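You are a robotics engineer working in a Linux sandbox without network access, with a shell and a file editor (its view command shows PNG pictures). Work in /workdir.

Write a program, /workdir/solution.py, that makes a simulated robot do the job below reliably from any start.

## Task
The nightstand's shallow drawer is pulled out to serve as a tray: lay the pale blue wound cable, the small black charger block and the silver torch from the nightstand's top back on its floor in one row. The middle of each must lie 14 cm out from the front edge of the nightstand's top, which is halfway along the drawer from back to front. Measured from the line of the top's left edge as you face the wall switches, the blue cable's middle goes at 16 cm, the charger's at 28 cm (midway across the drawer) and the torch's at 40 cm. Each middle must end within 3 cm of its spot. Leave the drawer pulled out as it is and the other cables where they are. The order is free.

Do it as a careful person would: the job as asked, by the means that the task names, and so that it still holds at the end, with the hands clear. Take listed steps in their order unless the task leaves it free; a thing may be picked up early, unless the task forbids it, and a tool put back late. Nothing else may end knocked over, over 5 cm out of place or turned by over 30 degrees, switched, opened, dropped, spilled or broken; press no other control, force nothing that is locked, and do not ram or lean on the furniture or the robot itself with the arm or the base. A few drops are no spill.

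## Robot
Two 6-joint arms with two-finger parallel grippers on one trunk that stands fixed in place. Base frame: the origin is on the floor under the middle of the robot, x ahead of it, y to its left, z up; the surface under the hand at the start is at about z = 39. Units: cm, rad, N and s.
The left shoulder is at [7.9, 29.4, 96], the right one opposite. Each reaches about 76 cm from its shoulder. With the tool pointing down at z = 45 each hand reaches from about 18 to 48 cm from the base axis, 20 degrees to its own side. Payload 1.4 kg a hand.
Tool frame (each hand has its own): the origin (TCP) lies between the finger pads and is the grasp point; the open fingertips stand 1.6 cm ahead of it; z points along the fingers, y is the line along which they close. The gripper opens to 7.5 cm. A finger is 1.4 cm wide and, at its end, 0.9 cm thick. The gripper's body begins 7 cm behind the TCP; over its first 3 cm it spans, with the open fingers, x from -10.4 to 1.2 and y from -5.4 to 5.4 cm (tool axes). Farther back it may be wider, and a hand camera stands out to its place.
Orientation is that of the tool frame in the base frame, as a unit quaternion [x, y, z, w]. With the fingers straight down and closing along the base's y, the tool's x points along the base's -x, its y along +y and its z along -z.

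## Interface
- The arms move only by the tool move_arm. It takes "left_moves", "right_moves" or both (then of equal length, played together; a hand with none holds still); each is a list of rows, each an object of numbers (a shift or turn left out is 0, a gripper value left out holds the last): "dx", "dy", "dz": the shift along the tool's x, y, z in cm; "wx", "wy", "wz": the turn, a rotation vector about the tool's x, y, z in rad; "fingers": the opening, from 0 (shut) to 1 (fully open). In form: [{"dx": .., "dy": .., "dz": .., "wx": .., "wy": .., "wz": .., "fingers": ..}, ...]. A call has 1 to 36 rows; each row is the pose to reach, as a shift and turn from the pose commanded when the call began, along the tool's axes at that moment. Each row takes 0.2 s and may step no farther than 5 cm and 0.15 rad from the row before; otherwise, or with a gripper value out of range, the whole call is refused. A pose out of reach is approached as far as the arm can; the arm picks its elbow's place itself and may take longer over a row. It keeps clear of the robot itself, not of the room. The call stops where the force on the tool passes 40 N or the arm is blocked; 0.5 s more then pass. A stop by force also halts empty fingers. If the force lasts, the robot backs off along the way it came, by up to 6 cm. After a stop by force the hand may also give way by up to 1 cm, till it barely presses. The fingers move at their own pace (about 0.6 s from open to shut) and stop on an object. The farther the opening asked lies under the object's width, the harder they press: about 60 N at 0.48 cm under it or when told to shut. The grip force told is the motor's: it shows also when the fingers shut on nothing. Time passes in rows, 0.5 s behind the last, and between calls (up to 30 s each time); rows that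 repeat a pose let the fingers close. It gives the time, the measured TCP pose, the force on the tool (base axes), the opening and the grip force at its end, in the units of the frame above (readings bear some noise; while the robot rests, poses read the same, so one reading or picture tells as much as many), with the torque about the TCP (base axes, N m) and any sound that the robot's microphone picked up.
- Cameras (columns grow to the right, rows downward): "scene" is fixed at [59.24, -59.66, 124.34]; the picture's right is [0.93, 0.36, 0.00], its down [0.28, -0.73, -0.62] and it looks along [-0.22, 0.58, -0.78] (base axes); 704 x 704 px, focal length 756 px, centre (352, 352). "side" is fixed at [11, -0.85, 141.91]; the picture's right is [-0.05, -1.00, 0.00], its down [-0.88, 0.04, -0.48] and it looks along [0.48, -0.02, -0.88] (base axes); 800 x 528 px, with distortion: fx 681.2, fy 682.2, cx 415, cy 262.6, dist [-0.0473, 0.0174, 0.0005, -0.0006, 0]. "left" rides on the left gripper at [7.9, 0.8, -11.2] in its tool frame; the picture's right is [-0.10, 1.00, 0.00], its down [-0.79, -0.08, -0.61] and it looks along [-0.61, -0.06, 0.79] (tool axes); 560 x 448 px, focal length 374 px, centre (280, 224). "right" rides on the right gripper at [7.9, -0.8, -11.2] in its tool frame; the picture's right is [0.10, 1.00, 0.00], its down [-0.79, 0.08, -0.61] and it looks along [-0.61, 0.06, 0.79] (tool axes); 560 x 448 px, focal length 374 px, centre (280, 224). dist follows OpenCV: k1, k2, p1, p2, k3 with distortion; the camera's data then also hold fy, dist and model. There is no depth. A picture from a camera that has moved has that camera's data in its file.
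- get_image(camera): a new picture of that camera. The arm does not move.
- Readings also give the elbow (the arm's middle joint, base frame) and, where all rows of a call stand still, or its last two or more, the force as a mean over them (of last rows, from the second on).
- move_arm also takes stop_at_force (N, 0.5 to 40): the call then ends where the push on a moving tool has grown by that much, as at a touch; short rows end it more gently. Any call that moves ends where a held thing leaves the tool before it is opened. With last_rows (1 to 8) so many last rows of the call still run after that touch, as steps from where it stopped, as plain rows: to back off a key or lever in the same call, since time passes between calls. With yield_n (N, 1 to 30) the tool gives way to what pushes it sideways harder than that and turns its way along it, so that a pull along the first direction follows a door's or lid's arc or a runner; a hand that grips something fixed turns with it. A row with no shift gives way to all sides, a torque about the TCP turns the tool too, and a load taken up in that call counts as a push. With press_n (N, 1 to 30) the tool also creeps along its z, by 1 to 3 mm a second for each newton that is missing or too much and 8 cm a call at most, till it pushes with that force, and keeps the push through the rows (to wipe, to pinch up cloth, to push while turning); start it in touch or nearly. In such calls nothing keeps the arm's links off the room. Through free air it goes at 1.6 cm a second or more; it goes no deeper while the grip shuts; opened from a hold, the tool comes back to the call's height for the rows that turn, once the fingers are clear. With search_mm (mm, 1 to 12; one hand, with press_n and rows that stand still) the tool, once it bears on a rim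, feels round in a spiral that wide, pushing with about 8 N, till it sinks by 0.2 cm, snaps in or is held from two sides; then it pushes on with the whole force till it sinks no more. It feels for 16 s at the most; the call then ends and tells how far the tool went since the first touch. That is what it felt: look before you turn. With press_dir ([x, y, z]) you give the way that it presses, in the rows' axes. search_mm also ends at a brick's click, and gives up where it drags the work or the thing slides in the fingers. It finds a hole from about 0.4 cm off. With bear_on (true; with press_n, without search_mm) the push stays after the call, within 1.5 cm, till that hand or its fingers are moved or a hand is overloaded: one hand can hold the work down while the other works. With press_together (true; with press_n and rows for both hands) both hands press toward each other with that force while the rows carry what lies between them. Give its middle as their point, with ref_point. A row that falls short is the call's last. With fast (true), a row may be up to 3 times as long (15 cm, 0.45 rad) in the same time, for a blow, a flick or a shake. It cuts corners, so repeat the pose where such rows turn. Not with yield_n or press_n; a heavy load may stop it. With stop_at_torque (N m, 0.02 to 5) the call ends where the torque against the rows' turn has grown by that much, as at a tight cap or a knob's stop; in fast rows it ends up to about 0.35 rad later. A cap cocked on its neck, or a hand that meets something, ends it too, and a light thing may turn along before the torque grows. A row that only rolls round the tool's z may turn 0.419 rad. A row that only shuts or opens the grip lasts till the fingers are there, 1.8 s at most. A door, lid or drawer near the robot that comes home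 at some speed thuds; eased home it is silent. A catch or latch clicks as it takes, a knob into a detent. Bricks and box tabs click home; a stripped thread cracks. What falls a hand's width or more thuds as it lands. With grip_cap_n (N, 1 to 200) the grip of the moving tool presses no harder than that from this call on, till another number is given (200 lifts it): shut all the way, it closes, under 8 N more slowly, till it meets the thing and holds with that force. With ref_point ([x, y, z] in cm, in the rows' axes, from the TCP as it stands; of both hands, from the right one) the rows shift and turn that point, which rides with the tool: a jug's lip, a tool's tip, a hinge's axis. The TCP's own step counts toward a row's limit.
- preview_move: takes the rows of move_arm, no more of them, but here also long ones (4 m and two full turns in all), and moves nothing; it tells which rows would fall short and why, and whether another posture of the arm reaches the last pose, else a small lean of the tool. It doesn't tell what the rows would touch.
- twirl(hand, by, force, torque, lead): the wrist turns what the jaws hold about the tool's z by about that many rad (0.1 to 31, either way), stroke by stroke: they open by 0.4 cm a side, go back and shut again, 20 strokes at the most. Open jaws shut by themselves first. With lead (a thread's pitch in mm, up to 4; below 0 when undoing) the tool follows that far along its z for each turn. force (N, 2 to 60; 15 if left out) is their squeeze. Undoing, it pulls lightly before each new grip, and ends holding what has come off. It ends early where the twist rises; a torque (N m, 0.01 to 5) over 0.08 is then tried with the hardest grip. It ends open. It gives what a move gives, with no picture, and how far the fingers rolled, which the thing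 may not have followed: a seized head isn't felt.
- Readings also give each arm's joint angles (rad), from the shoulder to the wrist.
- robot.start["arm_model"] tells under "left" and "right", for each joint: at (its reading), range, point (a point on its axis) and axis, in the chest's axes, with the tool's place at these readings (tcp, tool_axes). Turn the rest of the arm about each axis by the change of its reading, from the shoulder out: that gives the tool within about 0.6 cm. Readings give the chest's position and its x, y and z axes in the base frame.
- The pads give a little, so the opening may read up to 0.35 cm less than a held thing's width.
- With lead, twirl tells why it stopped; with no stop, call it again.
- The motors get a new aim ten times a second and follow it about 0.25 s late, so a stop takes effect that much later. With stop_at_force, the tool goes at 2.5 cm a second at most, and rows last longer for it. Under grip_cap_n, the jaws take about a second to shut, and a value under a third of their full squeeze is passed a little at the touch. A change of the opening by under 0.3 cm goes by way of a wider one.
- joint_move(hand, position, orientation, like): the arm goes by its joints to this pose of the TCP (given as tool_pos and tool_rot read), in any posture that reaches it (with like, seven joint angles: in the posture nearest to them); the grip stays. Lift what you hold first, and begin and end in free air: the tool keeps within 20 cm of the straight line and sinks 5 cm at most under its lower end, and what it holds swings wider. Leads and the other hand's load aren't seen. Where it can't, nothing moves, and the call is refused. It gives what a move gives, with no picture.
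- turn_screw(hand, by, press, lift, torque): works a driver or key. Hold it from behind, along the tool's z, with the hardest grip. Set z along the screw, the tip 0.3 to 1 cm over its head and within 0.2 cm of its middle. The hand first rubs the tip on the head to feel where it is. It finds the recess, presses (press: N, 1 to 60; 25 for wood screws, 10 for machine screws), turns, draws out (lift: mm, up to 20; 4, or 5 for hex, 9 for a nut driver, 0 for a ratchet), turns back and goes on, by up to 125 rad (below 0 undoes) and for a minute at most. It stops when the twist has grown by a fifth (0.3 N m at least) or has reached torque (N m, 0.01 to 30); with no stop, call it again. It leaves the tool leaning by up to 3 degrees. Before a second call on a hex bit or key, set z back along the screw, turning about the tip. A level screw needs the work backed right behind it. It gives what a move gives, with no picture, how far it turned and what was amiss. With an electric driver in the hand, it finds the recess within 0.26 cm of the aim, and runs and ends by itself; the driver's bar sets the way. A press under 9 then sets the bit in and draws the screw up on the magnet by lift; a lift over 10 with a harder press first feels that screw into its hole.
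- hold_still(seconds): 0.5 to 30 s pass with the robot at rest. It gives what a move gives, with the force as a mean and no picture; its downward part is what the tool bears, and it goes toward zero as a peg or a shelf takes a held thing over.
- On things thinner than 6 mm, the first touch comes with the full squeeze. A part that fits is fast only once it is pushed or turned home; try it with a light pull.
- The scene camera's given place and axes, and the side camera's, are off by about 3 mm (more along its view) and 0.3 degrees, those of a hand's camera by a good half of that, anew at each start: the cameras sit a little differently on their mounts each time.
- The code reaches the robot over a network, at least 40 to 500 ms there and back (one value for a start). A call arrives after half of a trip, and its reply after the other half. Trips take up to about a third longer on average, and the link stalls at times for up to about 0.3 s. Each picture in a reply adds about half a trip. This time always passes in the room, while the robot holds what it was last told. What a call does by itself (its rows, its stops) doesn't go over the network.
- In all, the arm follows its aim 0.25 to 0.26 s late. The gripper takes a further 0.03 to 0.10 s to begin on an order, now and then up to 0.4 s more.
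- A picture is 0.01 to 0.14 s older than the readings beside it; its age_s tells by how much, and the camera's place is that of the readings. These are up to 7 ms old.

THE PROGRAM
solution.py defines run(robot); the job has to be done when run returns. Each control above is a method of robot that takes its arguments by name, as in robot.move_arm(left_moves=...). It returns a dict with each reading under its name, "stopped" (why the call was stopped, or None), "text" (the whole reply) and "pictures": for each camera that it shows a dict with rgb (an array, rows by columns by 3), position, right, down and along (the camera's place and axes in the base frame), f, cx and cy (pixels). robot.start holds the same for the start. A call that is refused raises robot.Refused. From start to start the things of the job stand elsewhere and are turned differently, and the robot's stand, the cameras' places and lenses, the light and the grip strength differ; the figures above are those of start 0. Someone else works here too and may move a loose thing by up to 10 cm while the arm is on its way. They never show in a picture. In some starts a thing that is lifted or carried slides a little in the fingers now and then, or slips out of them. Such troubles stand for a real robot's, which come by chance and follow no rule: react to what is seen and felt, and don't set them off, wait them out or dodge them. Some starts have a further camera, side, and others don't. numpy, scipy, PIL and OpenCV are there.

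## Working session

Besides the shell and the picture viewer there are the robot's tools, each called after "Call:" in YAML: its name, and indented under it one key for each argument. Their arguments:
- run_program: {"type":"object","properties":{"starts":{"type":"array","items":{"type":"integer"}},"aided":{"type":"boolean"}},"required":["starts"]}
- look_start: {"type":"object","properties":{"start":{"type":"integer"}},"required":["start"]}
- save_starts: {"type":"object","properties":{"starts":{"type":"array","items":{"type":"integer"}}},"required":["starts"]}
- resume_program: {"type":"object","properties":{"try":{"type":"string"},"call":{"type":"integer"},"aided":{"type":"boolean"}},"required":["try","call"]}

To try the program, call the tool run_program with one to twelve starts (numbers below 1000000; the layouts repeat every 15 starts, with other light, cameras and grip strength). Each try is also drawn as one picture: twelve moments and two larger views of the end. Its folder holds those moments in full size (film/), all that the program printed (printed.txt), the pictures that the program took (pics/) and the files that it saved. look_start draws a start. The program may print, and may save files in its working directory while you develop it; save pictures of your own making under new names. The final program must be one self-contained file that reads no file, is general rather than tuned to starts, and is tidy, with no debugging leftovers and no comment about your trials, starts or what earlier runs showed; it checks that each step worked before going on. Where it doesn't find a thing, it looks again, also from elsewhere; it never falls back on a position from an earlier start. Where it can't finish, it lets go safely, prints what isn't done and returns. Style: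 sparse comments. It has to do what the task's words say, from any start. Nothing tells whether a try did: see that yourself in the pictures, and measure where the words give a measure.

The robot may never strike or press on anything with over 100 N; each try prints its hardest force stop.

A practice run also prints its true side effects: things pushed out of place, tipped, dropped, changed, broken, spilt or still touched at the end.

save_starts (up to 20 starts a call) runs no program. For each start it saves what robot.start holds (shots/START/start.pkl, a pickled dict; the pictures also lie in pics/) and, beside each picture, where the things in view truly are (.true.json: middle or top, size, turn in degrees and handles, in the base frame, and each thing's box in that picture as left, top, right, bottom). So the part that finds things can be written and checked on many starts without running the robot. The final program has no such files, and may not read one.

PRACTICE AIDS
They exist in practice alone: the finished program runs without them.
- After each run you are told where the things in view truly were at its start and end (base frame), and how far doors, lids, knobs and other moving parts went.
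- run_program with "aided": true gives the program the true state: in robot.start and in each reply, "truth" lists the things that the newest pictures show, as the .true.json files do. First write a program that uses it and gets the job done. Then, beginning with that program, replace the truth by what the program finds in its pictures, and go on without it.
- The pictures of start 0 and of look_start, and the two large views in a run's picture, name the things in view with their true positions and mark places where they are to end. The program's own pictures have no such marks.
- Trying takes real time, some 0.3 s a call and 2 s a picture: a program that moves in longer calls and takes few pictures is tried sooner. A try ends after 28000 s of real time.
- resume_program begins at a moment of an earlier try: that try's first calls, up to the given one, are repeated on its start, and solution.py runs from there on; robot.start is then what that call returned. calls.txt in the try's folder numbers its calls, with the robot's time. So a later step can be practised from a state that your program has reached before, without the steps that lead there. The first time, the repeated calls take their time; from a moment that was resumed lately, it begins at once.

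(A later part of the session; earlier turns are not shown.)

```bash
cd /workdir; cat dev/p2_see.py
```

```text
WOODWORK = [block(*TOP, 20.0, TOP_Z), block(*PANEL, 37.8, PANEL_Z), block(*LEFT_SIDE, 38.0, SIDE_Z),
            block(*RIGHT_SIDE, 38.0, SIDE_Z), block(*FLOOR, 38.0, FLOOR_Z), block(43.0, 45.0, *TOP[2:], 20.0, 124.0)]
DRAWER_MOUTH = np.array([(x, y, z) for x, z in ((FLOOR[0], PANEL_Z), (FLOOR[1], SIDE_Z)) for y in FLOOR[2:]])
FINGER = np.vstack([block(-0.8, 0.8, -0.15, 0.95, 0.0, 1.8), block(-10.4, 1.3, -0.15, 2.3, -7.0, -5.0)])
PALM = block(-10.4, 1.6, -5.6, 5.6, -10.0, -6.6)
PRONGS = np.array([[(x, y, 1.15) for x in (1.8, 2.1, 2.4, 2.7) for y in (-0.7, -0.55, 0.55, 0.7)]])


def ramp(values, low, high):
    return np.clip((values - low) / (high - low), 0, 1)


def blurred(image, sigma):
    return cv2.GaussianBlur(image, (0, 0), sigma)


def grown(mask, radius):
    size = 2 * round(radius) + 1
    return cv2.dilate(mask.astype(np.uint8), cv2.getStructuringElement(cv2.MORPH_ELLIPSE, (size, size)))


def filled(outlines, shape):
    mask = np.zeros(shape, np.uint8)
    for outline in outlines:
        cv2.fillConvexPoly(mask, np.rint(outline * 16).astype(np.int32), 1, cv2.LINE_8, 4)
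    return mask


def climb(score, start, steps):
    """The highest score near start, and the parameters that give it."""
    simplex = start + np.vstack([np.zeros(len(start)), np.diag(steps)])
    best = optimize.minimize(lambda p: -score(p), start, method="Nelder-Mead",
                             options=dict(initial_simplex=simplex, xatol=0.05, fatol=np.inf, maxfev=200))
    return -best.fun, best.x


def highest(results):
    return max(results, key=lambda result: result[0])


def peaks(scores, count, spacing):
    found = np.argwhere(scores == ndimage.maximum_filter(scores, spacing))
    return found[np.argsort(-scores[tuple(found.T)])[:count]]


def surface(stand, height):
    """The map's cells as points at that height over the top and the drawer's floor."""
    return stand.to_base(np.dstack([MAP, np.where(ON_TOP, TOP_Z, FLOOR_Z) + height]))


class View:
    """A picture with its camera, and how much each pixel looks like wood or like one of the things."""

    def __init__(self, picture, arm=None):
        self.position = np.array(picture["position"], float)
        self.axes = np.array([picture[key] for key in ("right", "down", "along")], float)
        self.focal = np.array([picture["f"], picture.get("fy", picture["f"])])
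        self.centre = np.array([picture["cx"], picture["cy"]]) - 0.5
        self.distortion = picture.get("dist", [0.0] * 5)
        red, green, blue = cv2.split(np.log(blurred(picture["rgb"].astype(np.float32), 0.7) + 6))
        plain = red - green <= max(0.25, np.percentile(red - green, 10))
        self.wood = ramp(red - green - np.median((red - green)[plain]), 0.17, 0.35)
        tint = blue - red - np.median((blue - red)[plain])
        bluish = ramp(tint, 0.09, 0.2)
        light = green - np.median(red[self.wood >= self.wood.max()])
        self.looks = {"cable": (1 - self.wood) * bluish,
                      "torch": (1 - self.wood) * (1 - bluish) * ramp(light, -0.25, 0.15),
                      "charger": (1 - self.wood) * (1 - bluish) * ramp(light - 2 * tint, 0.3, 0.0)}
        self.free = np.ones_like(self.wood)
        self.pivot, self.play, self.slack = self.position, 0.4, 0.25
        if arm:
            finger = FINGER + (0, arm.gap / 2, 0)
            parts = [rotation(arm.pose).apply(part) + arm.pose[:3] for part in (finger, finger * (1, -1, 1), PALM)]
            self.free -= self.silhouette(parts)
            self.pivot, self.play, self.slack = arm.pose[:3], 3.0, 0.75
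        self.shows = {TOP_Z: self.free, FLOOR_Z: self.free}

    def project(self, points):
        p = (points - self.position) @ self.axes.T
        depth = np.maximum(p[..., 2], 0.5)
        x, y = p[..., 0] / depth, p[..., 1] / depth
        k1, k2, p1, p2, k3 = self.distortion
        r = np.minimum(x * x + y * y, 1.2)
        gain = 1 + r * (k1 + r * (k2 + r * k3))
        bent = [x * gain + 2 * p1 * x * y + p2 * (r + 2 * x * x), y * gain + p1 * (r + 2 * y * y) + 2 * p2 * x * y]
        return np.clip(np.stack(bent, -1) * self.focal + self.centre, -30000, 30000).astype(np.float32)

    def scale(self, point):
        return self.focal[0] / max((point - self.position) @ self.axes[2], 8.0)

    def sample(self, image, points, corner=(0, 0)):
        return cv2.remap(image, self.project(points) - np.float32(corner), None, cv2.INTER_LINEAR)

    def outlines(self, parts):
        return [cv2.convexHull(self.project(part))[:, 0] for part in parts]

    def silhouette(self, parts):
        return filled(self.outlines(parts), self.wood.shape)

    def woodwork(self, stand):
        return self.silhouette([stand.to_base(part) for part in WOODWORK])

    def edges(self, sigma):
        """Weights that add up highest over a silhouette whose rim runs along the rim of the wood."""
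        around = blurred(self.wood * self.free, sigma) / (blurred(self.free, sigma) + 1e-3)
        return (self.wood - around) * self.free / sigma

    def align(self, stand, marks=None):
        """Turns the camera within its play till it sees the nightstand, and the marks on it, where they are."""
        position, axes = self.position, self.axes

        def fit(angles, edges):
            turn = Rotation.from_rotvec(angles @ axes, degrees=True)
            self.position, self.axes = self.pivot + turn.apply(position - self.pivot), turn.apply(axes)
            score = (edges[0] * self.woodwork(stand)).sum() - 4 * (angles @ angles) / self.play**2
            if marks is not None and len(marks):
                score -= self.sample(edges[0], marks[None]).sum() * (CELL * self.scale(marks.mean(0))) ** 2
            return score

        grid = np.linspace(-2, 2, 9) * self.play
        _, best = search(fit, [self], grid, grid, 3 + 2 * self.play)
        fit(best, [self.wood])
        top = self.silhouette([stand.to_base(WOODWORK[0])])
        mouth = self.silhouette([stand.to_base(DRAWER_MOUTH)])
        lid = self.silhouette([stand.to_base(block(*TOP, TOP_Z, TOP_Z))])
        self.shows = {TOP_Z: self.free * (top | self.woodwork(stand)), FLOOR_Z: self.free * (mouth > lid)}
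        return self

    def mapped(self, image, stand, height):
        """The image laid onto the map, with zero where the surface is out of sight."""
        points = surface(stand, height)
        on_top, on_floor = (self.sample(image * self.shows[z], points) for z in (TOP_Z, FLOOR_Z))
        return on_top * within(MAP, TOP) + on_floor * within(MAP, FLOOR)

    def match(self, name, place, level):
        """Up to 1 where the thing's silhouette is filled with its colour and the rim round it is not."""
        outlines = self.outlines([place.to_base(part) for part in SHAPES[name]])
        rim = max(round(0.8 * self.scale(place.to_base([0, 0, 1]))), 2)
        corners = np.vstack(outlines)
        low = np.maximum(corners.min(0).astype(int) - rim, 0)
        high = np.minimum(corners.max(0).astype(int) + rim + 2, self.wood.shape[::-1])
        if (high <= low).any():
            return 0.0
        window = np.s_[low[1]:high[1], low[0]:high[0]]
        shown, look = self.shows[level][window], self.looks[name][window]
        body = filled([outline - low for outline in outlines], shown.shape)
        inside, around = body * shown, (cv2.blur(body * 255, (2 * rim + 1,) * 2) * (1 - body)) * shown
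        whole = max(body.sum(), 0.7 * sum(map(cv2.contourArea, outlines)))
        contrast = (inside * look).sum() / (inside.sum() + 1) - (around * look).sum() / (around.sum() + 1)
        if name == "charger":
            contrast += 0.1 * self.sample(1 - self.wood[window], place.to_base(PRONGS), low).mean()
        return max(contrast, 0.0) * min(1.3 * inside.sum() / whole, 1.0)


def search(fit, views, xs, ys, sigma):
    """The three parameters at which fit(parameters, edges of the views) is highest: first on a grid, then finely."""
    coarse, fine = ([view.edges(s) for view in views] for s in (sigma, 3))
    scores = np.array([[fit(np.array([x, y, 0.0]), coarse) for y in ys] for x in xs])
    steps = np.full(3, xs[1] - xs[0])
    results = []
    for i, j in peaks(scores, 3, 3):
        _, rough = climb(lambda p: fit(p, coarse), np.array([xs[i], ys[j], 0.0]), steps)
        results.append(climb(lambda p: fit(p, fine), rough, steps / 3))
    return highest(results)


def find_stand(views):
    def fit(p, edges):
        return sum((edge * view.woodwork(Frame(p[:2], p[2]))).sum() for view, edge in zip(views, edges))

    score, best = search(fit, views, np.arange(38, 67, 1.5), np.arange(-15, 15.5, 1.5), 8)
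    return Frame(best[:2], best[2]) if score > 120 else None


def candidates(view, stand, name):
    """The likeliest places of the thing, by its footprint against the view laid onto the map."""
    look = view.mapped(view.looks[name], stand, 1.3)
    yaws, scores = np.arange(0, 180, 15), []
    for yaw in yaws:
        parts = [turned(part[:, :2], yaw)[:, ::-1].astype(np.float32) / CELL + 42 for part in SHAPES[name]]
        body = filled([cv2.convexHull(part)[:, 0] for part in parts], (85, 85))
        rim = grown(body, 5) - grown(body, 2)
        scores.append(cv2.filter2D(look, -1, body / body.sum() - rim / rim.sum(), borderType=cv2.BORDER_CONSTANT))
    best, which = np.max(scores, 0), np.argmax(scores, 0)
    return [Frame(stand.to_base(MAP[i, j]), stand.yaw + yaws[which[i, j]], TOP_Z if ON_TOP[i, j] else FLOOR_Z)
            for i, j in peaks(best, 2, 25) if best[i, j] > 0.2]


def half_turns(name, place, step):
    """The place, and the same turned on the spot by that step again and again."""
    pivot = np.vstack(SHAPES[name])[:, :2].mean(0)
    return [Frame(place.to_base(pivot) - turned(pivot, place.yaw + turn), place.yaw + turn, place.z)
            for turn in range(0, 360, step)]


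def find_thing(views, stand, name):
    """Where the thing lies and how well the best view shows it there."""
    def matches(p, level):
        return [view.match(name, Frame(p[:2], 10 * p[2], level), level) for view in views]

    guesses = [guess for view in views for guess in candidates(view, stand, name)]
    results = [(*climb(lambda p: sum(matches(p, start.z)), np.r_[start.xy, start.yaw / 10], [0.6, 0.6, 1.0]), start.z)
               for guess in guesses for start in half_turns(name, guess, 90 if name == "charger" else 180)]
    if not results:
        return None, 0.0
    _, p, level = highest(results)
    return Frame(p[:2], wrap(10 * p[2]), level), max(matches(p, level))


def sight(view, name, place):
    """Where a hand's camera sees the thing that is expected at the place, or None if it is not near there."""
    def shifted(p, start):
        return Frame(start.xy + p[:2], start.yaw + 10 * p[2], start.z + p[3])

    def score(p, start):
        doubt = (p[:2] @ p[:2]) / 1.5**2 + (p[2] / 2) ** 2 + (p[3] / 0.5) ** 2
        return view.match(name, shifted(p, start), start.z) - 0.012 * doubt

    grid = [np.array([x, y, 0, 0]) for x in np.arange(-3, 3.1, 1.5) for y in np.arange(-3, 3.1, 1.5)]
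    results = []
    for k, start in enumerate(half_turns(name, place, 180)):
        value, p = climb(lambda p: score(p, start), max(grid, key=lambda p: score(p, start)), [0.6, 0.6, 0.8, 0.4])
        results.append((value - 0.06 * k, shifted(p, start)))
    sight.debug = [r[0] for r in results]
    value, seen = highest(results)
    return seen if value > 0.4 else None


def clutter(views, stand, name=None, place=None):
    """The map's cells that no view shows to be bare wood, leaving out the thing named."""
    taken = np.zeros(ON_TOP.shape, bool)
    for height in (0.3, 1.4):
        layer = within(MAP, TOP, 0.8) | within(MAP, FLOOR, 0.8)
        ground = layer.copy()
        for view in views:
            bare = view.wood
            if name:
                own = view.silhouette([place.to_base(part) for part in SHAPES[name]])
                bare = np.maximum(bare, grown(own, (0.8 + view.slack) * view.scale(place.to_base([0, 0, 1]))))
            layer &= grown(ground & (view.mapped(bare, stand, height) < 0.5), view.slack / CELL) > 0
        taken |= layer
    return taken


def landmarks(views, stand):
    """Points on the small loose things that the views show."""
    taken = clutter(views, stand)
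    wide = grown(grown(~taken, 3.0 / CELL) == 0, 4.0 / CELL) > 0
    inner = within(MAP, TOP, 3.0) | within(MAP, FLOOR, 3.0)
    return surface(stand, 0.9)[taken & inner & ~wide]
```

```bash
cd /workdir; cat dev/p3_arm.py; echo ------; cat dev/aided_tail.py; echo -----; cat dev/collect_tail.py
```

```text
class Arm:
    """One arm. Its aim is the pose last commanded, its pose the one read."""

    def __init__(self, robot, hand):
        self.robot, self.hand = robot, hand
        self.note(robot.start)
        self.aim = self.pose.copy()
        self.parked = False

    def note(self, reply):
        turn = Rotation.from_quat(reply[f"{self.hand}_tool_rot"]) * FINGERS_DOWN.inv()
        self.pose = np.r_[reply[f"{self.hand}_tool_pos"], turn.as_euler("ZYX", degrees=True) * (1, -1, 1)]
        self.gap = reply[f"{self.hand}_finger_gap"]
        self.joints = reply[f"{self.hand}_joint angles"]
        self.stopped = reply["stopped"]

    def path(self, goal, step):
        """Poses from the aim to the goal, swinging round the arm's axis, eased at both ends."""
        ends = []
        for pose in (self.aim, goal):
            x, y = pose[:2] - ARM_AXIS[self.hand]
            ends.append(np.r_[np.hypot(x, y), np.degrees(np.arctan2(y, x)), pose[2], twist(self.hand, pose), pose[4:]])
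        for count in itertools.count(2):
            t = np.linspace(0, 1, count + 1)
            t -= 0.6 * np.sin(2 * np.pi * t) / (2 * np.pi)
            poses = ends[0] + np.outer(t, ends[1] - ends[0])
            poses[:, 3] += poses[:, 1]
            poses[:, :2] = ARM_AXIS[self.hand] + turned(poses[:, :1] * (1, 0), poses[:, 1])
            turns = (rotation(poses[:-1]).inv() * rotation(poses[1:])).magnitude()
            if np.linalg.norm(np.diff(poses[:, :3], axis=0), axis=1).max() <= step and turns.max() <= 0.11:
                return poses[1:]

    def follow(self, poses, gaps):
        """Sends the poses as rows; false if the robot stopped on the way."""
        self.parked = False
        for first in range(0, len(poses), 22):
            part = poses[first:first + 22]
            back = rotation(self.aim).inv()
            steps = np.c_[back.apply(part[:, :3] - self.aim[:3]), (back * rotation(part)).as_rotvec()]
            rows = [dict(zip(("dx", "dy", "dz", "wx", "wy", "wz"), step.tolist())) for step in steps]
            for row, gap in zip(rows, gaps[first:]):
                row["fingers"] = float(np.clip(gap / FULL_GAP, 0, 1))
            self.note(self.robot.move_arm(**{f"{self.hand}_moves": rows}))
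            if self.stopped:
                print(f"The {self.hand} arm was stopped: {self.stopped}")
                self.aim = self.pose.copy()
                return False
            self.aim = part[-1].copy()
        return True

    def move(self, goal, step=4.5, gap=None):
        poses = self.path(goal, step)
        return self.follow(poses, [] if gap is None else [gap] * len(poses))

    def correct(self, goal, step=1.0):
        """Moves on by what the reading still lacks of the goal."""
        lag = np.clip(self.aim[:3] - self.pose[:3], -2.5, 2.5)
        return self.move(np.r_[goal[:3] + lag, goal[3:]], step)

    def touch_down(self, goal, gap=None):
        """Comes down over the goal in small steps till the hand lags at a touch, and eases off.

        Gives the height of the touch over the goal, or None if the arm was stopped.
        """
        if not self.move(raised(goal, 2.6), 2.0, gap):
            return None
        lag = self.pose[2] - self.aim[2]
        for height in (1.7, 1.1, 0.7, 0.3, -0.1, -0.5, -0.9):
            step = self.pose[2] - goal[2] - height
            if step < 0.2:
                continue
            target = raised(self.aim, -min(step, 1.0))
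            if height > 0.5:
                target[:2] += np.clip(0.8 * (goal[:2] - self.pose[:2]), -0.8, 0.8)
            before = self.pose[2], self.aim[2]
            if not self.move(target, 0.5):
                return None
            sunk, asked = before[0] - self.pose[2], before[1] - self.aim[2]
            DEBUG and print("     step", self.pose[:3] - goal[:3], (self.pose - self.aim)[:3], round(asked, 2), round(sunk, 2))
            if sunk < 0.4 * asked and self.pose[2] - self.aim[2] > lag + 0.2:
                self.move(raised(self.aim, self.pose[2] - self.aim[2] - lag))
                break
            lag = self.pose[2] - self.aim[2] if sunk > 0.85 * asked else lag
        return self.pose[2] - goal[2]

    def set_gap(self, gap, sink=0.0):
        """Moves the fingers gently, lowering the hand meanwhile."""
        share = np.minimum(np.arange(1, 9) / 6, 1)
        poses = np.array([raised(self.aim, -sink * k) for k in share])
        return self.follow(poses, self.gap + (gap - self.gap) * share)

    def rise(self, z, step=3.0):
        return self.aim[2] >= z or self.move(raised(self.aim, z - self.aim[2]), step)

    def station(self, bearing):
        bearing *= 1 if self.hand == "left" else -1
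        return np.r_[ARM_AXIS[self.hand] + turned([32.0, 0.0], bearing), 83.0, bearing, 0.0, 0.0]

    def swing(self, bearing):
        """Goes by the joints, which also makes the aim known again after a stop."""
        goal = self.station(bearing)
        self.note(self.robot.joint_move(hand=self.hand, position=goal[:3].tolist(),
                                        orientation=rotation(goal).as_quat().tolist(), like=list(self.joints)))
        self.aim = self.pose.copy() if self.stopped else goal
        return not self.stopped

    def park(self):
        """Swings the open hand out of the fixed cameras' sight."""
        if not self.parked:
            self.rise(63.0)
            self.move(self.station(0), gap=FULL_GAP)
            self.parked = self.swing(65)

    def go_over(self, pose):
        if not (self.swing(0) if self.parked else self.rise(63.0)):
            return False
        high = raised(pose, max(63 - pose[2], 1.0))
        return self.move(high, gap=FULL_GAP) and self.move(pose, 3.0)

------

import pickle, json
DEBUG=True
np.set_printoptions(precision=2, suppress=True, linewidth=200)
def truth_things(reply):
    out = {}
    for t in reply['truth']:
        n = t['name']
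        if n == 'wound cable': n = {7.4: 'cable', 9.6: 'white', 10.2: 'dark'}[max(t['size'])]
        if n == 'nightstand drawer': n = 'floor' if 'top' in t else 'drawer'
        out[n] = t
    return out
def truth_place(name, t):
    return Frame(np.array(t['centre'][:2]), t['yaw'] + (90 if name == 'charger' else 0), TOP_Z if t['centre'][2] > 48 else FLOOR_Z)
def truth_clutter(stand, T, skip):
    m = np.zeros((len(MAP_X), len(MAP_Y)), bool)
    for n, t in T.items():
        if n == skip or 'size' not in t or 'centre' not in t: continue
        if n in SHAPES: m |= footprint(stand, n, truth_place(n, t))
        elif n in ('white', 'dark', 'small plug', 'wide plug'):
            a, b = t['size'][0] / 2, t['size'][1] / 2
            SHAPES['_'] = [lump(0, 0, a, b, 0, 1)]; m |= footprint(stand, '_', truth_place(n, t)); del SHAPES['_']
    return m

def run(robot):
    arms = {h: Arm(robot, h) for h in HANDS}
    T = truth_things(robot.start)
    stand = Frame(np.array([T['floor']['top'][0] + 14, T['floor']['top'][1]]), 0.0)
    log = []
    def shot(cam, tag, name=None):
        r = robot.get_image(camera=cam)
        T.update(truth_things(r))
        log.append(dict(cam=cam, tag=tag, name=name, pic=r['pictures'][cam], truth=dict(T), seen=list(truth_things(r)), poses={h: a.pose.copy() for h, a in arms.items()}, gaps={h: a.gap for h, a in arms.items()}))
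        pickle.dump(log, open('log.pkl', 'wb'))
    def survey():
        for a in arms.values(): a.park()
        for c in ('scene', 'side'):
            if c in robot.start['pictures']: shot(c, 'survey')
    def show(tag, arm, name):
        t = T[name]; print('  ', tag, arm.pose, 'aim-read', (arm.aim - arm.pose)[:3], 'gap', arm.gap, arm.stopped, '|', t['centre'], t['yaw'], t['tilt'])
    survey()
    for name in ('torch', 'cable', 'charger'):
        for attempt in range(4):
            place = truth_place(name, T[name])
            off = np.linalg.norm(place.xy - spot(stand, name))
            print(name, 'at', T[name]['centre'], T[name]['yaw'], T[name]['tilt'], 'off', round(off, 2))
            if place.z == FLOOR_Z and off < GOOD_ENOUGH: break
            room = Room(stand, truth_clutter(stand, T, name))
            p = plan(room, name, place)
            if p is None: print('no plan'); break
            g, rel = p; arm = arms[g.hand]
            print('  plan', g.hand, g.pose, round(g.gap,1), rel)
            if not arm.go_over(raised(g.pose, HOVER)): survey(); continue
            shot(g.hand, 'hover', name); show('hover', arm, name)
            if np.linalg.norm(truth_place(name, T[name]).xy - place.xy) > 0.5:
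                print('  MOVED'); survey(); continue
            h = arm.touch_down(g.pose, g.gap); shot(g.hand, 'down', name); show('down %s' % h, arm, name)
            if h is None or h > 1.2: survey(); continue
            sink = tip_depth(g.pose, g.gap) - tip_depth(g.pose, g.width - 1)
            arm.set_gap(0, sink); shot(g.hand, 'shut', name); show('shut', arm, name)
            z = CARRY_Z if place.z == TOP_Z else arm.pose[2] + 3
            ok = arm.rise(z + 1, 1.5); show('lift', arm, name)
            if ok and arm.pose[2] < z - 0.3: ok = arm.rise(arm.aim[2] + z - arm.pose[2], 1.5)
            ok = ok and arm.move(np.r_[rel[:2], arm.aim[2], rel[3:]], 2.5)
            shot(g.hand, 'carry', name); show('carry', arm, name)
            if ok:
                h = arm.touch_down(raised(rel, -sink)); shot(g.hand, 'set', name); show('set %s' % h, arm, name)
            arm.set_gap(g.gap, -sink); shot(g.hand, 'open', name); show('open', arm, name)
            arm.rise(arm.aim[2] + 4, 1.5)
            survey()
-----
import pickle
DEBUG=False
def run(robot):
    arms = {h: Arm(robot, h) for h in HANDS}
    fl=[t for t in robot.start['truth'] if t['name']=='nightstand drawer' and 'top' in t][0]['top']
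    log=[]
    def shot(cam, tag):
        r = robot.get_image(camera=cam)
        log.append(dict(cam=cam, tag=tag, pic=r['pictures'][cam], truth=r['truth'], poses={h: a.pose.copy() for h, a in arms.items()}))
    for a in arms.values(): a.park()
    for c in ('scene','side'): shot(c,'survey')
    for h,a in arms.items():
        a.swing(0)
        for tilt in (-10,18):
            a.move(np.r_[35,(14 if h=="left" else -14),87,0,tilt,0])
            shot(h,'look')
        a.park()
    pickle.dump(log, open('log.pkl', 'wb'))
```

```bash
cd /workdir/dev; cat lib.py mont.py data.py build.py; echo ----; cat t_find.py; echo ----; cat t_hov.py; echo ----; cat tplan.py; echo ---; cat t_al.py; ls ../runs/004_start6; cat ../runs/004_start6/printed.txt | head -120
```

```text
import pickle, json, glob, numpy as np, cv2
def load(i): return pickle.load(open(f'/workdir/shots/{i}/start.pkl','rb'))
def truth(i):
    seen={}
    for f in glob.glob(f'/workdir/shots/{i}/pics/*.true.json'):
        for t in json.load(open(f))['things']:
            n=t['name']
            if n=='wound cable': n={7.4:'blue',9.6:'white',10.2:'dark'}[t['size'][0]]
            if n=='nightstand drawer': n='floor' if 'top' in t else 'drawer'
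            seen[n]=t
    return seen
def project(p,P):
    P=np.asarray(P,float)-p['position']
    z=P@p['along']; x=P@p['right']/z; y=P@p['down']/z
    if 'dist' in p:
        k1,k2,p1,p2,k3=p['dist']; r=x*x+y*y; g=1+r*(k1+r*(k2+r*k3))
        x,y=x*g+2*p1*x*y+p2*(r+2*x*x), y*g+p1*(r+2*y*y)+2*p2*x*y
    return np.stack([p['f']*x+p['cx'],p.get('fy',p['f'])*y+p['cy']],-1)
def rect(p,z,x0,x1,y0,y1,s=10):
    xs=x1-(np.arange(int((x1-x0)*s))+.5)/s; ys=y1-(np.arange(int((y1-y0)*s))+.5)/s
    X,Y=np.meshgrid(xs,ys,indexing='ij')
    uv=project(p,np.stack([X,Y,np.full_like(X,z)],-1)).astype(np.float32)-.5
    return cv2.remap(p['rgb'],uv[...,0],uv[...,1],cv2.INTER_CUBIC)
def gam(im,g=.6): return (255*(im/255.)**g).astype(np.uint8)
def save(n,im): cv2.imwrite(n,np.ascontiguousarray(im[...,::-1]) if im.ndim==3 else im)
import sys,pickle,numpy as np,cv2
sys.path.insert(0,'/workdir/dev'); import lib
def montage(ims,cols,w=None):
    if w: ims=[cv2.resize(i,(w,int(i.shape[0]*w/i.shape[1])),interpolation=cv2.INTER_AREA) for i in ims]
    H=max(i.shape[0] for i in ims); W=max(i.shape[1] for i in ims); rows=-(-len(ims)//cols)
    out=np.zeros((rows*H,cols*W,3),np.uint8)
    for k,i in enumerate(ims): out[k//cols*H:k//cols*H+i.shape[0],k%cols*W:k%cols*W+i.shape[1]]=i if i.ndim==3 else i[...,None]
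    return out
import sys,glob,os,pickle,numpy as np,cv2
sys.path.insert(0,'/workdir/dev'); import lib
from mont import montage
np.set_printoptions(precision=2,suppress=True,linewidth=200)
def named(T):
    T=dict(T)
    if 'blue' in T: T['cable']=T.pop('blue')
    return T
def parked():
    for d in sorted(glob.glob('/workdir/runs/007_*')):
        s=int(d.split('start')[1]); yield s,pickle.load(open(d+'/log.pkl','rb')),named(lib.truth(s))
def starts():
    for s in sorted(map(int,os.listdir('/workdir/shots'))): yield s,lib.load(s),named(lib.truth(s))
def tstand(S,T): return S.Frame(np.array([T['floor']['top'][0]+14,T['floor']['top'][1]]),0)
def tplace(S,name,t): return S.Frame(np.array(t['centre'][:2]), t['yaw']+(90 if name=='charger' else 0), 52. if t['centre'][2]>48 else 39.)
def err(S,n,pl,t):
    if pl is None: return [np.nan]*3
    tp=tplace(S,n,t); d=pl.xy-tp.xy
    return [*S.turned(d,-tp.yaw),S.wrap(pl.yaw-tp.yaw)] if pl.z==tp.z else [99,99,0]
class A: 
    def __init__(s,pose,gap=7.5): s.pose,s.gap=pose,gap
import types,sys
def mod(parts=('p1_head','p2_see')):
    m=types.ModuleType('sol'); sys.modules['sol']=m
    exec(compile(''.join(open(f'/workdir/dev/{p}.py').read() for p in parts),'sol','exec'),m.__dict__); return m
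----
from data import *
import build,time; S=build.mod(); R={}; P=[]
def ev(s,V,T,st):
    for v in V: v.align(st)
    for tag,vs in (('both',V),('scene',V[:1])):
      for n in ('charger',):
        S.find_thing.debug=([0],[],[])
        pl=S.find_thing(vs,st,n); e=err(S,n,pl,T[n]); m,other,flip=S.find_thing.debug
        R.setdefault((tag,n),[]).append([sum(m),max(other+[0]),sum(m)-max(other+[0])])
        if not(np.hypot(*e[:2])<2.2): print(s,tag,n,np.round(e,1),np.round(m,2),np.array(other)); continue
        o=S.Frame(pl.to_base([-1.6,0]),pl.yaw+180,pl.z)
        if abs(e[2])>90: pl,o=o,pl
        P.append([tag=='both',S.prongs_shown(vs,pl),S.prongs_shown(vs,o)])
for s,St,T in starts(): ev(s,[S.View(St['pictures'][c]) for c in ('scene','side')],T,tstand(S,T))
for s in (3,6,14):
    L=[e for e in pickle.load(open(f'/workdir/runs/004_start{s}/log.pkl','rb')) if e['tag']=='survey']
    for a,b in list(zip(L[::2],L[1::2]))[-3:]: ev(s,[S.View(a['pic']),S.View(b['pic'])],b['truth'],tstand(S,lib.truth(s)))
for k,a in R.items():
    a=np.array(a); print(k,'med',np.nanmedian(a,0),'min',np.nanmin(a,0),'max',np.nanmax(a,0))
P=np.array(P)
for b in (1,0): Q=P[P[:,0]==b]; print(np.sort(Q[:,1]-Q[:,2])[:22], np.median(Q,0))
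----
from data import *
import build,time; S=build.mod(); ims=[]
for s in (3,6,14):
    L=pickle.load(open(f'/workdir/runs/004_start{s}/log.pkl','rb'))
    for k,e in enumerate(L):
        if e['tag']!='hover': continue
        row=f"{s} {e['name'][:5]} {e['cam'][0]} hd/tilt {e['poses'][e['cam']][3:5].round()}"
        for f in L[k:k+2]:
            if f['tag'] not in ('hover','down'): continue
            n=f['name']; pose=f['poses'][f['cam']]; v=S.View(f['pic'],A(pose,f['gaps'][f['cam']])); tp=tplace(S,n,f['truth'][n]); t=time.time()
            pl=S.sight(v,n,tp)
            if pl is None: row+=f" | None {np.array(S.sight.debug)}"; pl=tp
            else: row+=f" | {S.turned(pl.xy-tp.xy,-pose[3])} z {pl.z-tp.z:.1f} yaw {S.wrap(pl.yaw-tp.yaw):.0f} {np.array(S.sight.debug)}"
            im=f['pic']['rgb'].copy(); cs,_=cv2.findContours(v.silhouette([pl.to_base(p) for p in S.SHAPES[n]]),cv2.RETR_LIST,cv2.CHAIN_APPROX_NONE); cv2.drawContours(im,cs,-1,(0,255,0),1)
            if f['tag']=='hover': ims.append(im[:300,100:480])
        if k+2<len(L) and L[k+2]['tag']=='shut':
            n=e['name']; a,b=(tplace(S,n,x['truth'][n]) for x in L[k+1:k+3]); g=S.GRIPS[n][1 if n=='torch' else 0][0]; p1,p2=(x['poses'][e['cam']] for x in L[k+1:k+3])
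            row+=f" | lateral app-true {S.turned(p2[:2]-b.to_base(g),-pose[3])[1]:.1f}"
        print(row)
print(time.time()-t)
lib.save('/tmp/a.png',montage(ims,6,330))
----
import sys, time; sys.path.insert(0,'/workdir')
from solution import *
import lib
for i in range(15):
    T=lib.truth(i); T['cable']=T.pop('blue')
    stand = Frame(np.array([T['floor']['top'][0] + 14, T['floor']['top'][1]]), 0.0)
    T['dark']=dict(centre=[*stand.to_base([-5.2,-17.9]),40.1],size=[10.2,3.5,2.2],yaw=-90)
    print('start',i,stand.xy)
    for name in ('torch','cable','charger'):
        for k in range(3):
            place=truth_place(name,T[name]); t=time.time()
            room=Room(stand,truth_clutter(stand,T,name)); p=plan(room,name,place)
            if p is None: print('  ',name,'NO PLAN'); break
            g,rel=p; turn=wrap(rel[3]-g.pose[3]); xy=rel[:2]-turned(g.pose[:2]-place.xy,turn)
            T[name]=dict(T[name],centre=[*xy,40],yaw=T[name]['yaw']+turn)
            off=xy-spot(stand,name)
            print('  ',name,g.hand,g.pose,'gap',round(g.gap,1),'c',round(g.cost,1),'rel',round(best_release(room,name,place,g)[0],1),'hd',rel[3].round(),'yaw',round(wrap(place.yaw+turn)),off,'dturn',round(wrap(g.pose[3]-place.yaw)),round(time.time()-t,1))
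            if np.linalg.norm(off)<1.2: break
---
from data import *
import build,time; S=build.mod(); ims=[]
for s,L,T in parked():
    out=[]; st=tstand(S,T); t=time.time()
    for e in L[2:]:
        v=S.View(e['pic'],e['poses'][e['cam']]); fit,a=S.align(v,st); out+=[*a,fit]
        im=lib.gam(e['pic']['rgb'],.6).copy(); im[...,2]=np.maximum(im[...,2],(1-v.free)*150)
        for m in [v.silhouette([st.to_base(p) for p in S.WOODWORK])]+[v.silhouette([tplace(S,n,T[n]).to_base(p) for p in S.SHAPES[n]]) for n in S.SHAPES]:
            cs,_=cv2.findContours(m,cv2.RETR_LIST,cv2.CHAIN_APPROX_NONE); cv2.drawContours(im,cs,-1,(0,255,0),1)
        if s in (1001,1010,1015,1017): ims.append(im)
    print(s,np.round(out,1),round(time.time()-t,1))
lib.save('/tmp/a.png',montage(ims,4,500))
calls.txt
film
film.png
log.pkl
pics
printed.txt
solution.py
torch at [67.4, -30.6, 54.2] 0.0 0 off 32.39
  plan right [ 64.9  -30.6   53.93   0.    40.     0.  ] 6.6 [ 38.39 -15.08  40.93 -50.    40.     0.  ]
   hover [ 64.81 -30.4   60.26   0.19  39.52  -0.19] aim-read [ 0.09 -0.2  -0.33] gap 7.51 None | [72.5, -28.6, 54.2] 1.0 0
  MOVED
torch at [72.5, -28.6, 54.2] 1.0 0 off 36.4
  plan right [ 69.   -28.66  54.14   1.    50.     7.  ] 6.6 [ 39.36 -13.3   41.14  41.    50.     7.  ]
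   hover [ 68.95 -28.52  60.4    0.91  49.57   6.78] aim-read [ 0.05 -0.14 -0.26] gap 7.51 None | [72.5, -28.6, 54.2] 1.0 0
     step [0.3  0.1  2.24] [0.44 0.2  0.64] 1.0 0.84
     step [0.02 0.05 1.25] [0.39 0.23 0.65] 1.0 0.99
     step [ 0.06 -0.03  0.75] [0.45 0.19 0.71] 0.55 0.5
     step [ 0.01 -0.03  0.34] [0.4  0.19 0.75] 0.45 0.41
     step [ 0.06 -0.06 -0.23] [0.45 0.16 0.63] 0.44 0.57
     step [ 0.19 -0.07 -0.38] [0.58 0.15 0.75] 0.27 0.15
     step [ 0.47 -0.16 -0.39] [0.86 0.06 1.26] 0.52 0.01
   down -0.3560369360447879 [ 69.46 -28.79  53.78   1.04  51.99   6.76] aim-read [-0.85 -0.09 -0.66] gap 6.59 None | [72.5, -28.6, 54.2] 1.0 0
   shut [ 69.25 -28.93  53.7    1.26  51.22   6.39] aim-read [-0.64  0.05 -0.74] gap 2.86 None | [72.5, -28.5, 54.2] 6.0 2
   lift [ 66.59 -28.85  56.96   0.98  45.92   6.81] aim-read [ 2.02 -0.03  2.54] gap 2.86 None | [72.5, -28.5, 54.2] 6.0 2
   carry [ 38.3  -14.    59.93  39.33  46.72   7.95] aim-read [1.06 0.7  1.11] gap 2.86 None | [40.6, -12.0, 60.4] 45.0 4
     step [-0.08 -0.22  1.63] [-0.57 -0.59 -0.41] 0.56 0.63
     step [-0.26 -0.02  0.94] [-0.81 -0.57 -0.57] 0.53 0.69
     step [0.04 0.07 0.84] [-0.71 -0.49 -0.44] 0.24 0.1
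     step [0.08 0.11 0.28] [-0.67 -0.45 -0.46] 0.54 0.56
     step [ 0.07  0.07 -0.07] [-0.68 -0.49 -0.43] 0.38 0.35
     step [ 0.63  0.29 -0.24] [-0.12 -0.27 -0.17] 0.43 0.17
   set -0.1915311177677168 [ 39.84 -13.03  40.78  40.69  49.08   6.83] aim-read [0.27 0.29 0.38] gap 2.86 None | [42.3, -11.2, 41.4] 46.0 3
   open [ 39.62 -13.05  40.89  40.76  49.46   7.07] aim-read [0.49 0.31 0.43] gap 6.58 None | [42.3, -11.3, 41.2] 45.0 0
torch at [42.3, -11.3, 41.2] 45.0 0 off 7.14
  plan right [ 39.83 -13.77  41.35  45.     0.    -7.  ] 6.6 [ 34.83 -18.48  41.35  25.     0.    -7.  ]
   hover [ 40.1  -13.42  47.62  44.89   0.5   -6.9 ] aim-read [-0.27 -0.35 -0.27] gap 7.47 None | [42.3, -11.3, 41.2] 45.0 0
     step [-0.2   0.02  1.87] [0.12 0.32 0.27] 1.0 0.98
     step [0.19 0.13 1.2 ] [0.35 0.45 0.37] 0.77 0.67
     step [-0.08 -0.02  0.67] [0.24 0.41 0.34] 0.5 0.53
     step [-0.08 -0.01  0.33] [0.24 0.42 0.37] 0.37 0.34
     step [-0.01 -0.02 -0.11] [0.31 0.41 0.36] 0.43 0.44
     step [ 0.    0.01 -0.28] [0.32 0.44 0.58] 0.39 0.17
     step [ 0.03  0.05 -0.33] [0.35 0.48 1.15] 0.62 0.05
   down -0.2599250849277297 [ 39.86 -13.71  41.09  44.87   0.18  -6.77] aim-read [-0.35 -0.49 -0.43] gap 6.59 None | [42.3, -11.3, 41.2] 45.0 0
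   shut [ 39.77 -13.78  40.89  44.87   0.18  -6.77] aim-read [-0.26 -0.42 -0.49] gap 2.93 None | [42.5, -11.5, 41.2] 48.0 0
   lift [ 38.3  -14.72  44.06  44.92  -1.65  -6.39] aim-read [1.21 0.52 0.83] gap 2.85 None | [42.5, -11.5, 41.2] 48.0 0
   carry [ 33.6  -18.69  44.23  25.49  -1.77  -6.77] aim-read [1.23 0.21 0.66] gap 2.83 None | [37.1, -17.4, 44.0] 27.0 10
     step [-0.23 -0.06  1.66] [-0.2   0.16  0.01] 0.96 1.0
     step [0.19 0.03 1.17] [0.04 0.2  0.08] 0.56 0.49
     step [0.3  0.12 0.96] [0.3  0.32 0.33] 0.47 0.21
     step [0.34 0.13 0.2 ] [0.34 0.33 0.23] 0.66 0.76
     step [ 0.32  0.08 -0.06] [0.32 0.28 0.27] 0.3 0.26
     step [ 0.3   0.07 -0.24] [0.3  0.27 0.52] 0.44 0.18
     step [ 0.31  0.06 -0.27] [0.31 0.26 1.15] 0.66 0.03
   set -0.23399946377692515 [ 35.1  -18.44  40.86  25.1   -0.26  -6.99] aim-read [-0.27 -0.24 -0.31] gap 2.81 None | [38.7, -17.3, 41.3] 26.0 10
   open [ 35.48 -19.22  41.12  25.15   0.12  -8.96] aim-read [-0.65  0.54 -0.31] gap 6.64 None | [38.6, -17.0, 41.2] 27.0 0
torch at [38.6, -17.0, 41.2] 27.0 0 off 0.6
cable at [58.7, 12.4, 52.9] 166.0 10 off 21.39
  plan left [ 58.56  11.41  53.99 -14.    30.     0.  ] 7.2 [38.79  6.38 40.99 46.   30.    0.  ]
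   hover [ 58.58  11.42  60.46 -14.14  29.9   -0.03] aim-read [-0.02 -0.01 -0.47] gap 7.51 None | [58.7, 12.4, 52.9] 166.0 10
     step [0.05 0.   2.19] [ 0.11 -0.05  0.59] 1.0 0.78
     step [ 0.09 -0.03  1.16] [ 0.2  -0.07  0.56] 1.0 1.03
     step [0.   0.02 0.66] [ 0.18 -0.04  0.53] 0.46 0.5
     step [ 0.09 -0.06  0.34] [ 0.27 -0.12  0.57] 0.36 0.32
     step [ 0.19 -0.1   0.22] [ 0.37 -0.16  0.9 ] 0.44 0.12
   down 0.25435935394489917 [ 58.78  11.32  54.24 -14.04  30.15  -0.03] aim-read [-0.4   0.15 -0.6 ] gap 7.17 None | [58.7, 12.4, 52.9] 166.0 10
   shut [ 59.04  11.25  54.3  -14.01  30.86  -0.18] aim-read [-0.66  0.22 -0.66] gap 2.57 None | [58.9, 13.1, 53.0] 172.0 5
   lift [ 57.87  11.7   58.42 -14.11  29.05  -0.02] aim-read [ 0.51 -0.23  1.08] gap 2.57 None | [58.9, 13.1, 53.0] 172.0 5
   carry [38.46  6.76 58.85 45.36 29.68  0.68] aim-read [ 0.33 -0.38  0.65] gap 2.56 None | [37.9, 8.7, 57.7] -127.0 1
     step [-0.13  0.    1.87] [ 0.   -0.36  0.27] 1.0 0.94
     step [ 0.09 -0.12  1.16] [ 0.12 -0.47  0.34] 0.77 0.71
     step [0.06 0.04 0.7 ] [ 0.16 -0.41  0.34] 0.46 0.46
     step [0.14 0.07 0.32] [ 0.24 -0.38  0.37] 0.4 0.38
     step [0.17 0.02 0.16] [ 0.27 -0.43  0.63] 0.42 0.16
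   set 0.18435935394489888 [38.98  6.38 41.17 46.39 29.71 -0.39] aim-read [-0.29  0.45 -0.39] gap 2.56 None | [38.6, 8.5, 40.1] -126.0 1
   open [38.2   7.59 41.48 43.48 31.    3.86] aim-read [ 0.49 -0.76 -0.7 ] gap 7.13 None | [38.7, 8.6, 39.9] -126.0 10
cable at [38.7, 8.6, 39.9] -126.0 10 off 1.75
  plan left [  39.57    8.09   40.9  -126.      5.      0.  ] 7.2 [ 38.18   7.99  40.9  -16.     5.     0.  ]
   hover [  39.83    7.77   47.3  -125.72    4.98    0.67] aim-read [-0.26  0.32 -0.4 ] gap 7.46 None | [38.7, 8.6, 39.9] -126.0 10
     step [ 0.06 -0.05  1.97] [ 0.28 -0.27  0.37] 1.0 1.05
     step [ 0.04 -0.09  1.19] [ 0.31 -0.35  0.45] 0.87 0.78
     step [0.   0.02 0.63] [ 0.3  -0.32  0.38] 0.49 0.56
     step [ 0.11 -0.1   0.34] [ 0.41 -0.44  0.41] 0.33 0.29
     step [ 0.06 -0.08  0.12] [ 0.36 -0.42  0.63] 0.44 0.22
     step [ 0.1  -0.12  0.15] [ 0.4  -0.46  1.27] 0.62 -0.03
   down 0.13507946312984842 [  39.7     8.01   41.04 -125.7     4.87    0.21] aim-read [-0.43  0.42 -0.4 ] gap 7.15 None | [38.7, 8.6, 39.9] -126.0 10
   shut [  39.73    8.     40.97 -126.13    4.82    0.64] aim-read [-0.46  0.43 -0.33] gap 3.07 None | [38.5, 8.7, 39.9] -125.0 10
   lift [  38.85    8.72   44.4  -126.07    4.81   -0.65] aim-read [ 0.42 -0.29  0.57] gap 3.07 None | [38.5, 8.7, 39.9] -125.0 10
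   carry [ 37.76   8.12  44.78 -16.45   4.77  -0.12] aim-read [ 0.42 -0.13  0.19] gap 3.07 None | [39.1, 8.1, 43.7] -16.0 11
     step [-0.17  0.03  1.98] [ 0.18 -0.34  0.38] 1.0 1.13
     step [0.13 0.06 1.05] [ 0.35 -0.28  0.32] 0.88 0.93
     step [-0.07  0.09  0.66] [ 0.25 -0.2   0.28] 0.35 0.39
     step [ 0.04 -0.06  0.33] [ 0.36 -0.35  0.3 ] 0.36 0.33
     step [ 0.   -0.04  0.04] [ 0.32 -0.33  0.44] 0.43 0.29
     step [ 0.15 -0.1  -0.2 ] [ 0.47 -0.39  0.73] 0.54 0.24
     step [ 0.17 -0.07 -0.32] [ 0.49 -0.36  1.31] 0.7 0.12
   set -0.214920536870153 [ 38.29   7.98  40.69 -15.99   5.48  -0.27] aim-read [-0.43  0.3  -0.41] gap 2.98 None | [39.9, 8.1, 40.0] -14.0 9
   open [ 38.29   7.7   40.75 -15.95   5.57  -0.96] aim-read [-0.43  0.58 -0.47] gap 7.17 None | [39.9, 8.1, 39.9] -14.0 10
cable at [39.9, 8.1, 39.9] -14.0 10 off 2.2
  plan left [ 40.04   9.09  40.98 -14.    15.     0.  ] 7.2 [ 38.32   7.95  40.98 -24.    15.     0.  ]
   hover [ 40.17   8.85  47.4  -13.86  15.32  -0.34] aim-read [-0.13  0.24 -0.42] gap 7.49 None | [39.9, 8.1, 39.9] -14.0 10
     step [-0.01  0.06  1.93] [ 0.25 -0.2   0.33] 1.0 1.11
     step [ 0.07 -0.1   1.18] [ 0.31 -0.32  0.42] 0.83 0.75
     step [ 0.03 -0.01  0.75] [ 0.33 -0.31  0.47] 0.48 0.43
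     step [ 0.23 -0.14  0.56] [ 0.53 -0.44  0.73] 0.45 0.19
     step [ 0.8  -0.62  0.43] [ 1.1  -0.92  1.27] 0.66 0.13
   down 0.5433453463657258 [ 40.87   8.42  41.52 -13.52  16.71  -1.27] aim-read [-1.13  0.97 -0.58] gap 7.17 None | [40.6, 7.4, 39.9] -14.0 11
   shut [ 40.72   8.37  42.2  -14.    15.32  -1.14] aim-read [-0.98  1.02 -1.26] gap 1.78 None | [41.1, 8.7, 40.1] -14.0 24
The left arm was stopped: stopped in row 5 (left hand): the held thing left the tool; the commanded pose is now the measured one
   lift [ 39.81   8.88  43.44 -14.03  14.81  -0.85] aim-read [0. 0. 0.] gap 0.0 stopped in row 5 (left hand): the held thing left the tool; the commanded pose is now the measured one | [41.1, 8.7, 40.1] -14.0 24
   carry [ 39.81   8.88  43.44 -14.03  14.81  -0.85] aim-read [0. 0. 0.] gap 0.0 stopped in row 5 (left hand): the held thing left the tool; the commanded pose is now the measured one | [41.1, 8.0, 39.9] -6.0 10
   open [ 39.8    8.97  43.35 -14.03  15.15  -0.8 ] aim-read [ 0.01 -0.09  0.09] gap 7.22 None | [41.1, 8.0, 39.9] -6.0 10
cable at [41.1, 8.0, 39.9] -6.0 10 off 3.26
  plan left [41.11  9.   40.98 -6.   15.    0.  ] 7.2 [ 38.35   7.94  40.98 -26.    15.     0.  ]
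   hover [41.18  8.74 47.29 -6.   14.97 -0.14] aim-read [-0.07  0.26 -0.31] gap 7.5 None | [41.1, 8.0, 39.9] -6.0 10
     step [-0.07 -0.13  1.99] [ 0.19 -0.39  0.39] 1.0 0.93
     step [ 0.04 -0.08  1.15] [ 0.24 -0.44  0.45] 0.89 0.84
     step [ 0.15 -0.11  0.68] [ 0.39 -0.54  0.43] 0.45 0.47
     step [ 0.31 -0.2   0.62] [ 0.55 -0.63  0.75] 0.38 0.06
   down 0.6133453463657261 [41.46  8.79 41.59 -5.69 15.58 -0.73] aim-read [-0.59  0.64 -0.42] gap 7.2 None | [41.2, 7.9, 39.9] -6.0 11
   shut [41.99  8.45 42.34 -5.73 15.72 -1.29] aim-read [-1.12  0.98 -1.17] gap 1.8 None | [42.1, 8.8, 40.1] -10.0 24
The left arm was stopped: stopped in row 5 (left hand): the held thing left the tool; the commanded pose is now the measured one
   lift [40.79  9.13 43.29 -6.   15.24 -0.93] aim-read [0. 0. 0.] gap 0.03 stopped in row 5 (left hand): the held thing left the tool; the commanded pose is now the measured one | [42.1, 8.8, 40.1] -10.0 24
   carry [40.79  9.13 43.29 -6.   15.24 -0.93] aim-read [0. 0. 0.] gap 0.03 stopped in row 5 (left hand): the held thing left the tool; the commanded pose is now the measured one | [42.3, 8.0, 39.9] -19.0 10
   open [40.89  9.14 43.35 -6.   15.24 -0.93] aim-read [-0.1  -0.01 -0.06] gap 7.21 None | [42.3, 8.0, 39.9] -19.0 10
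charger at [56.7, 2.0, 53.1] -90.0 90 off 19.97
  plan left [55.9   2.   54.43  0.   30.   -7.  ] 6.8 [ 37.39  -4.49  41.43 -40.    30.    -7.  ]
```

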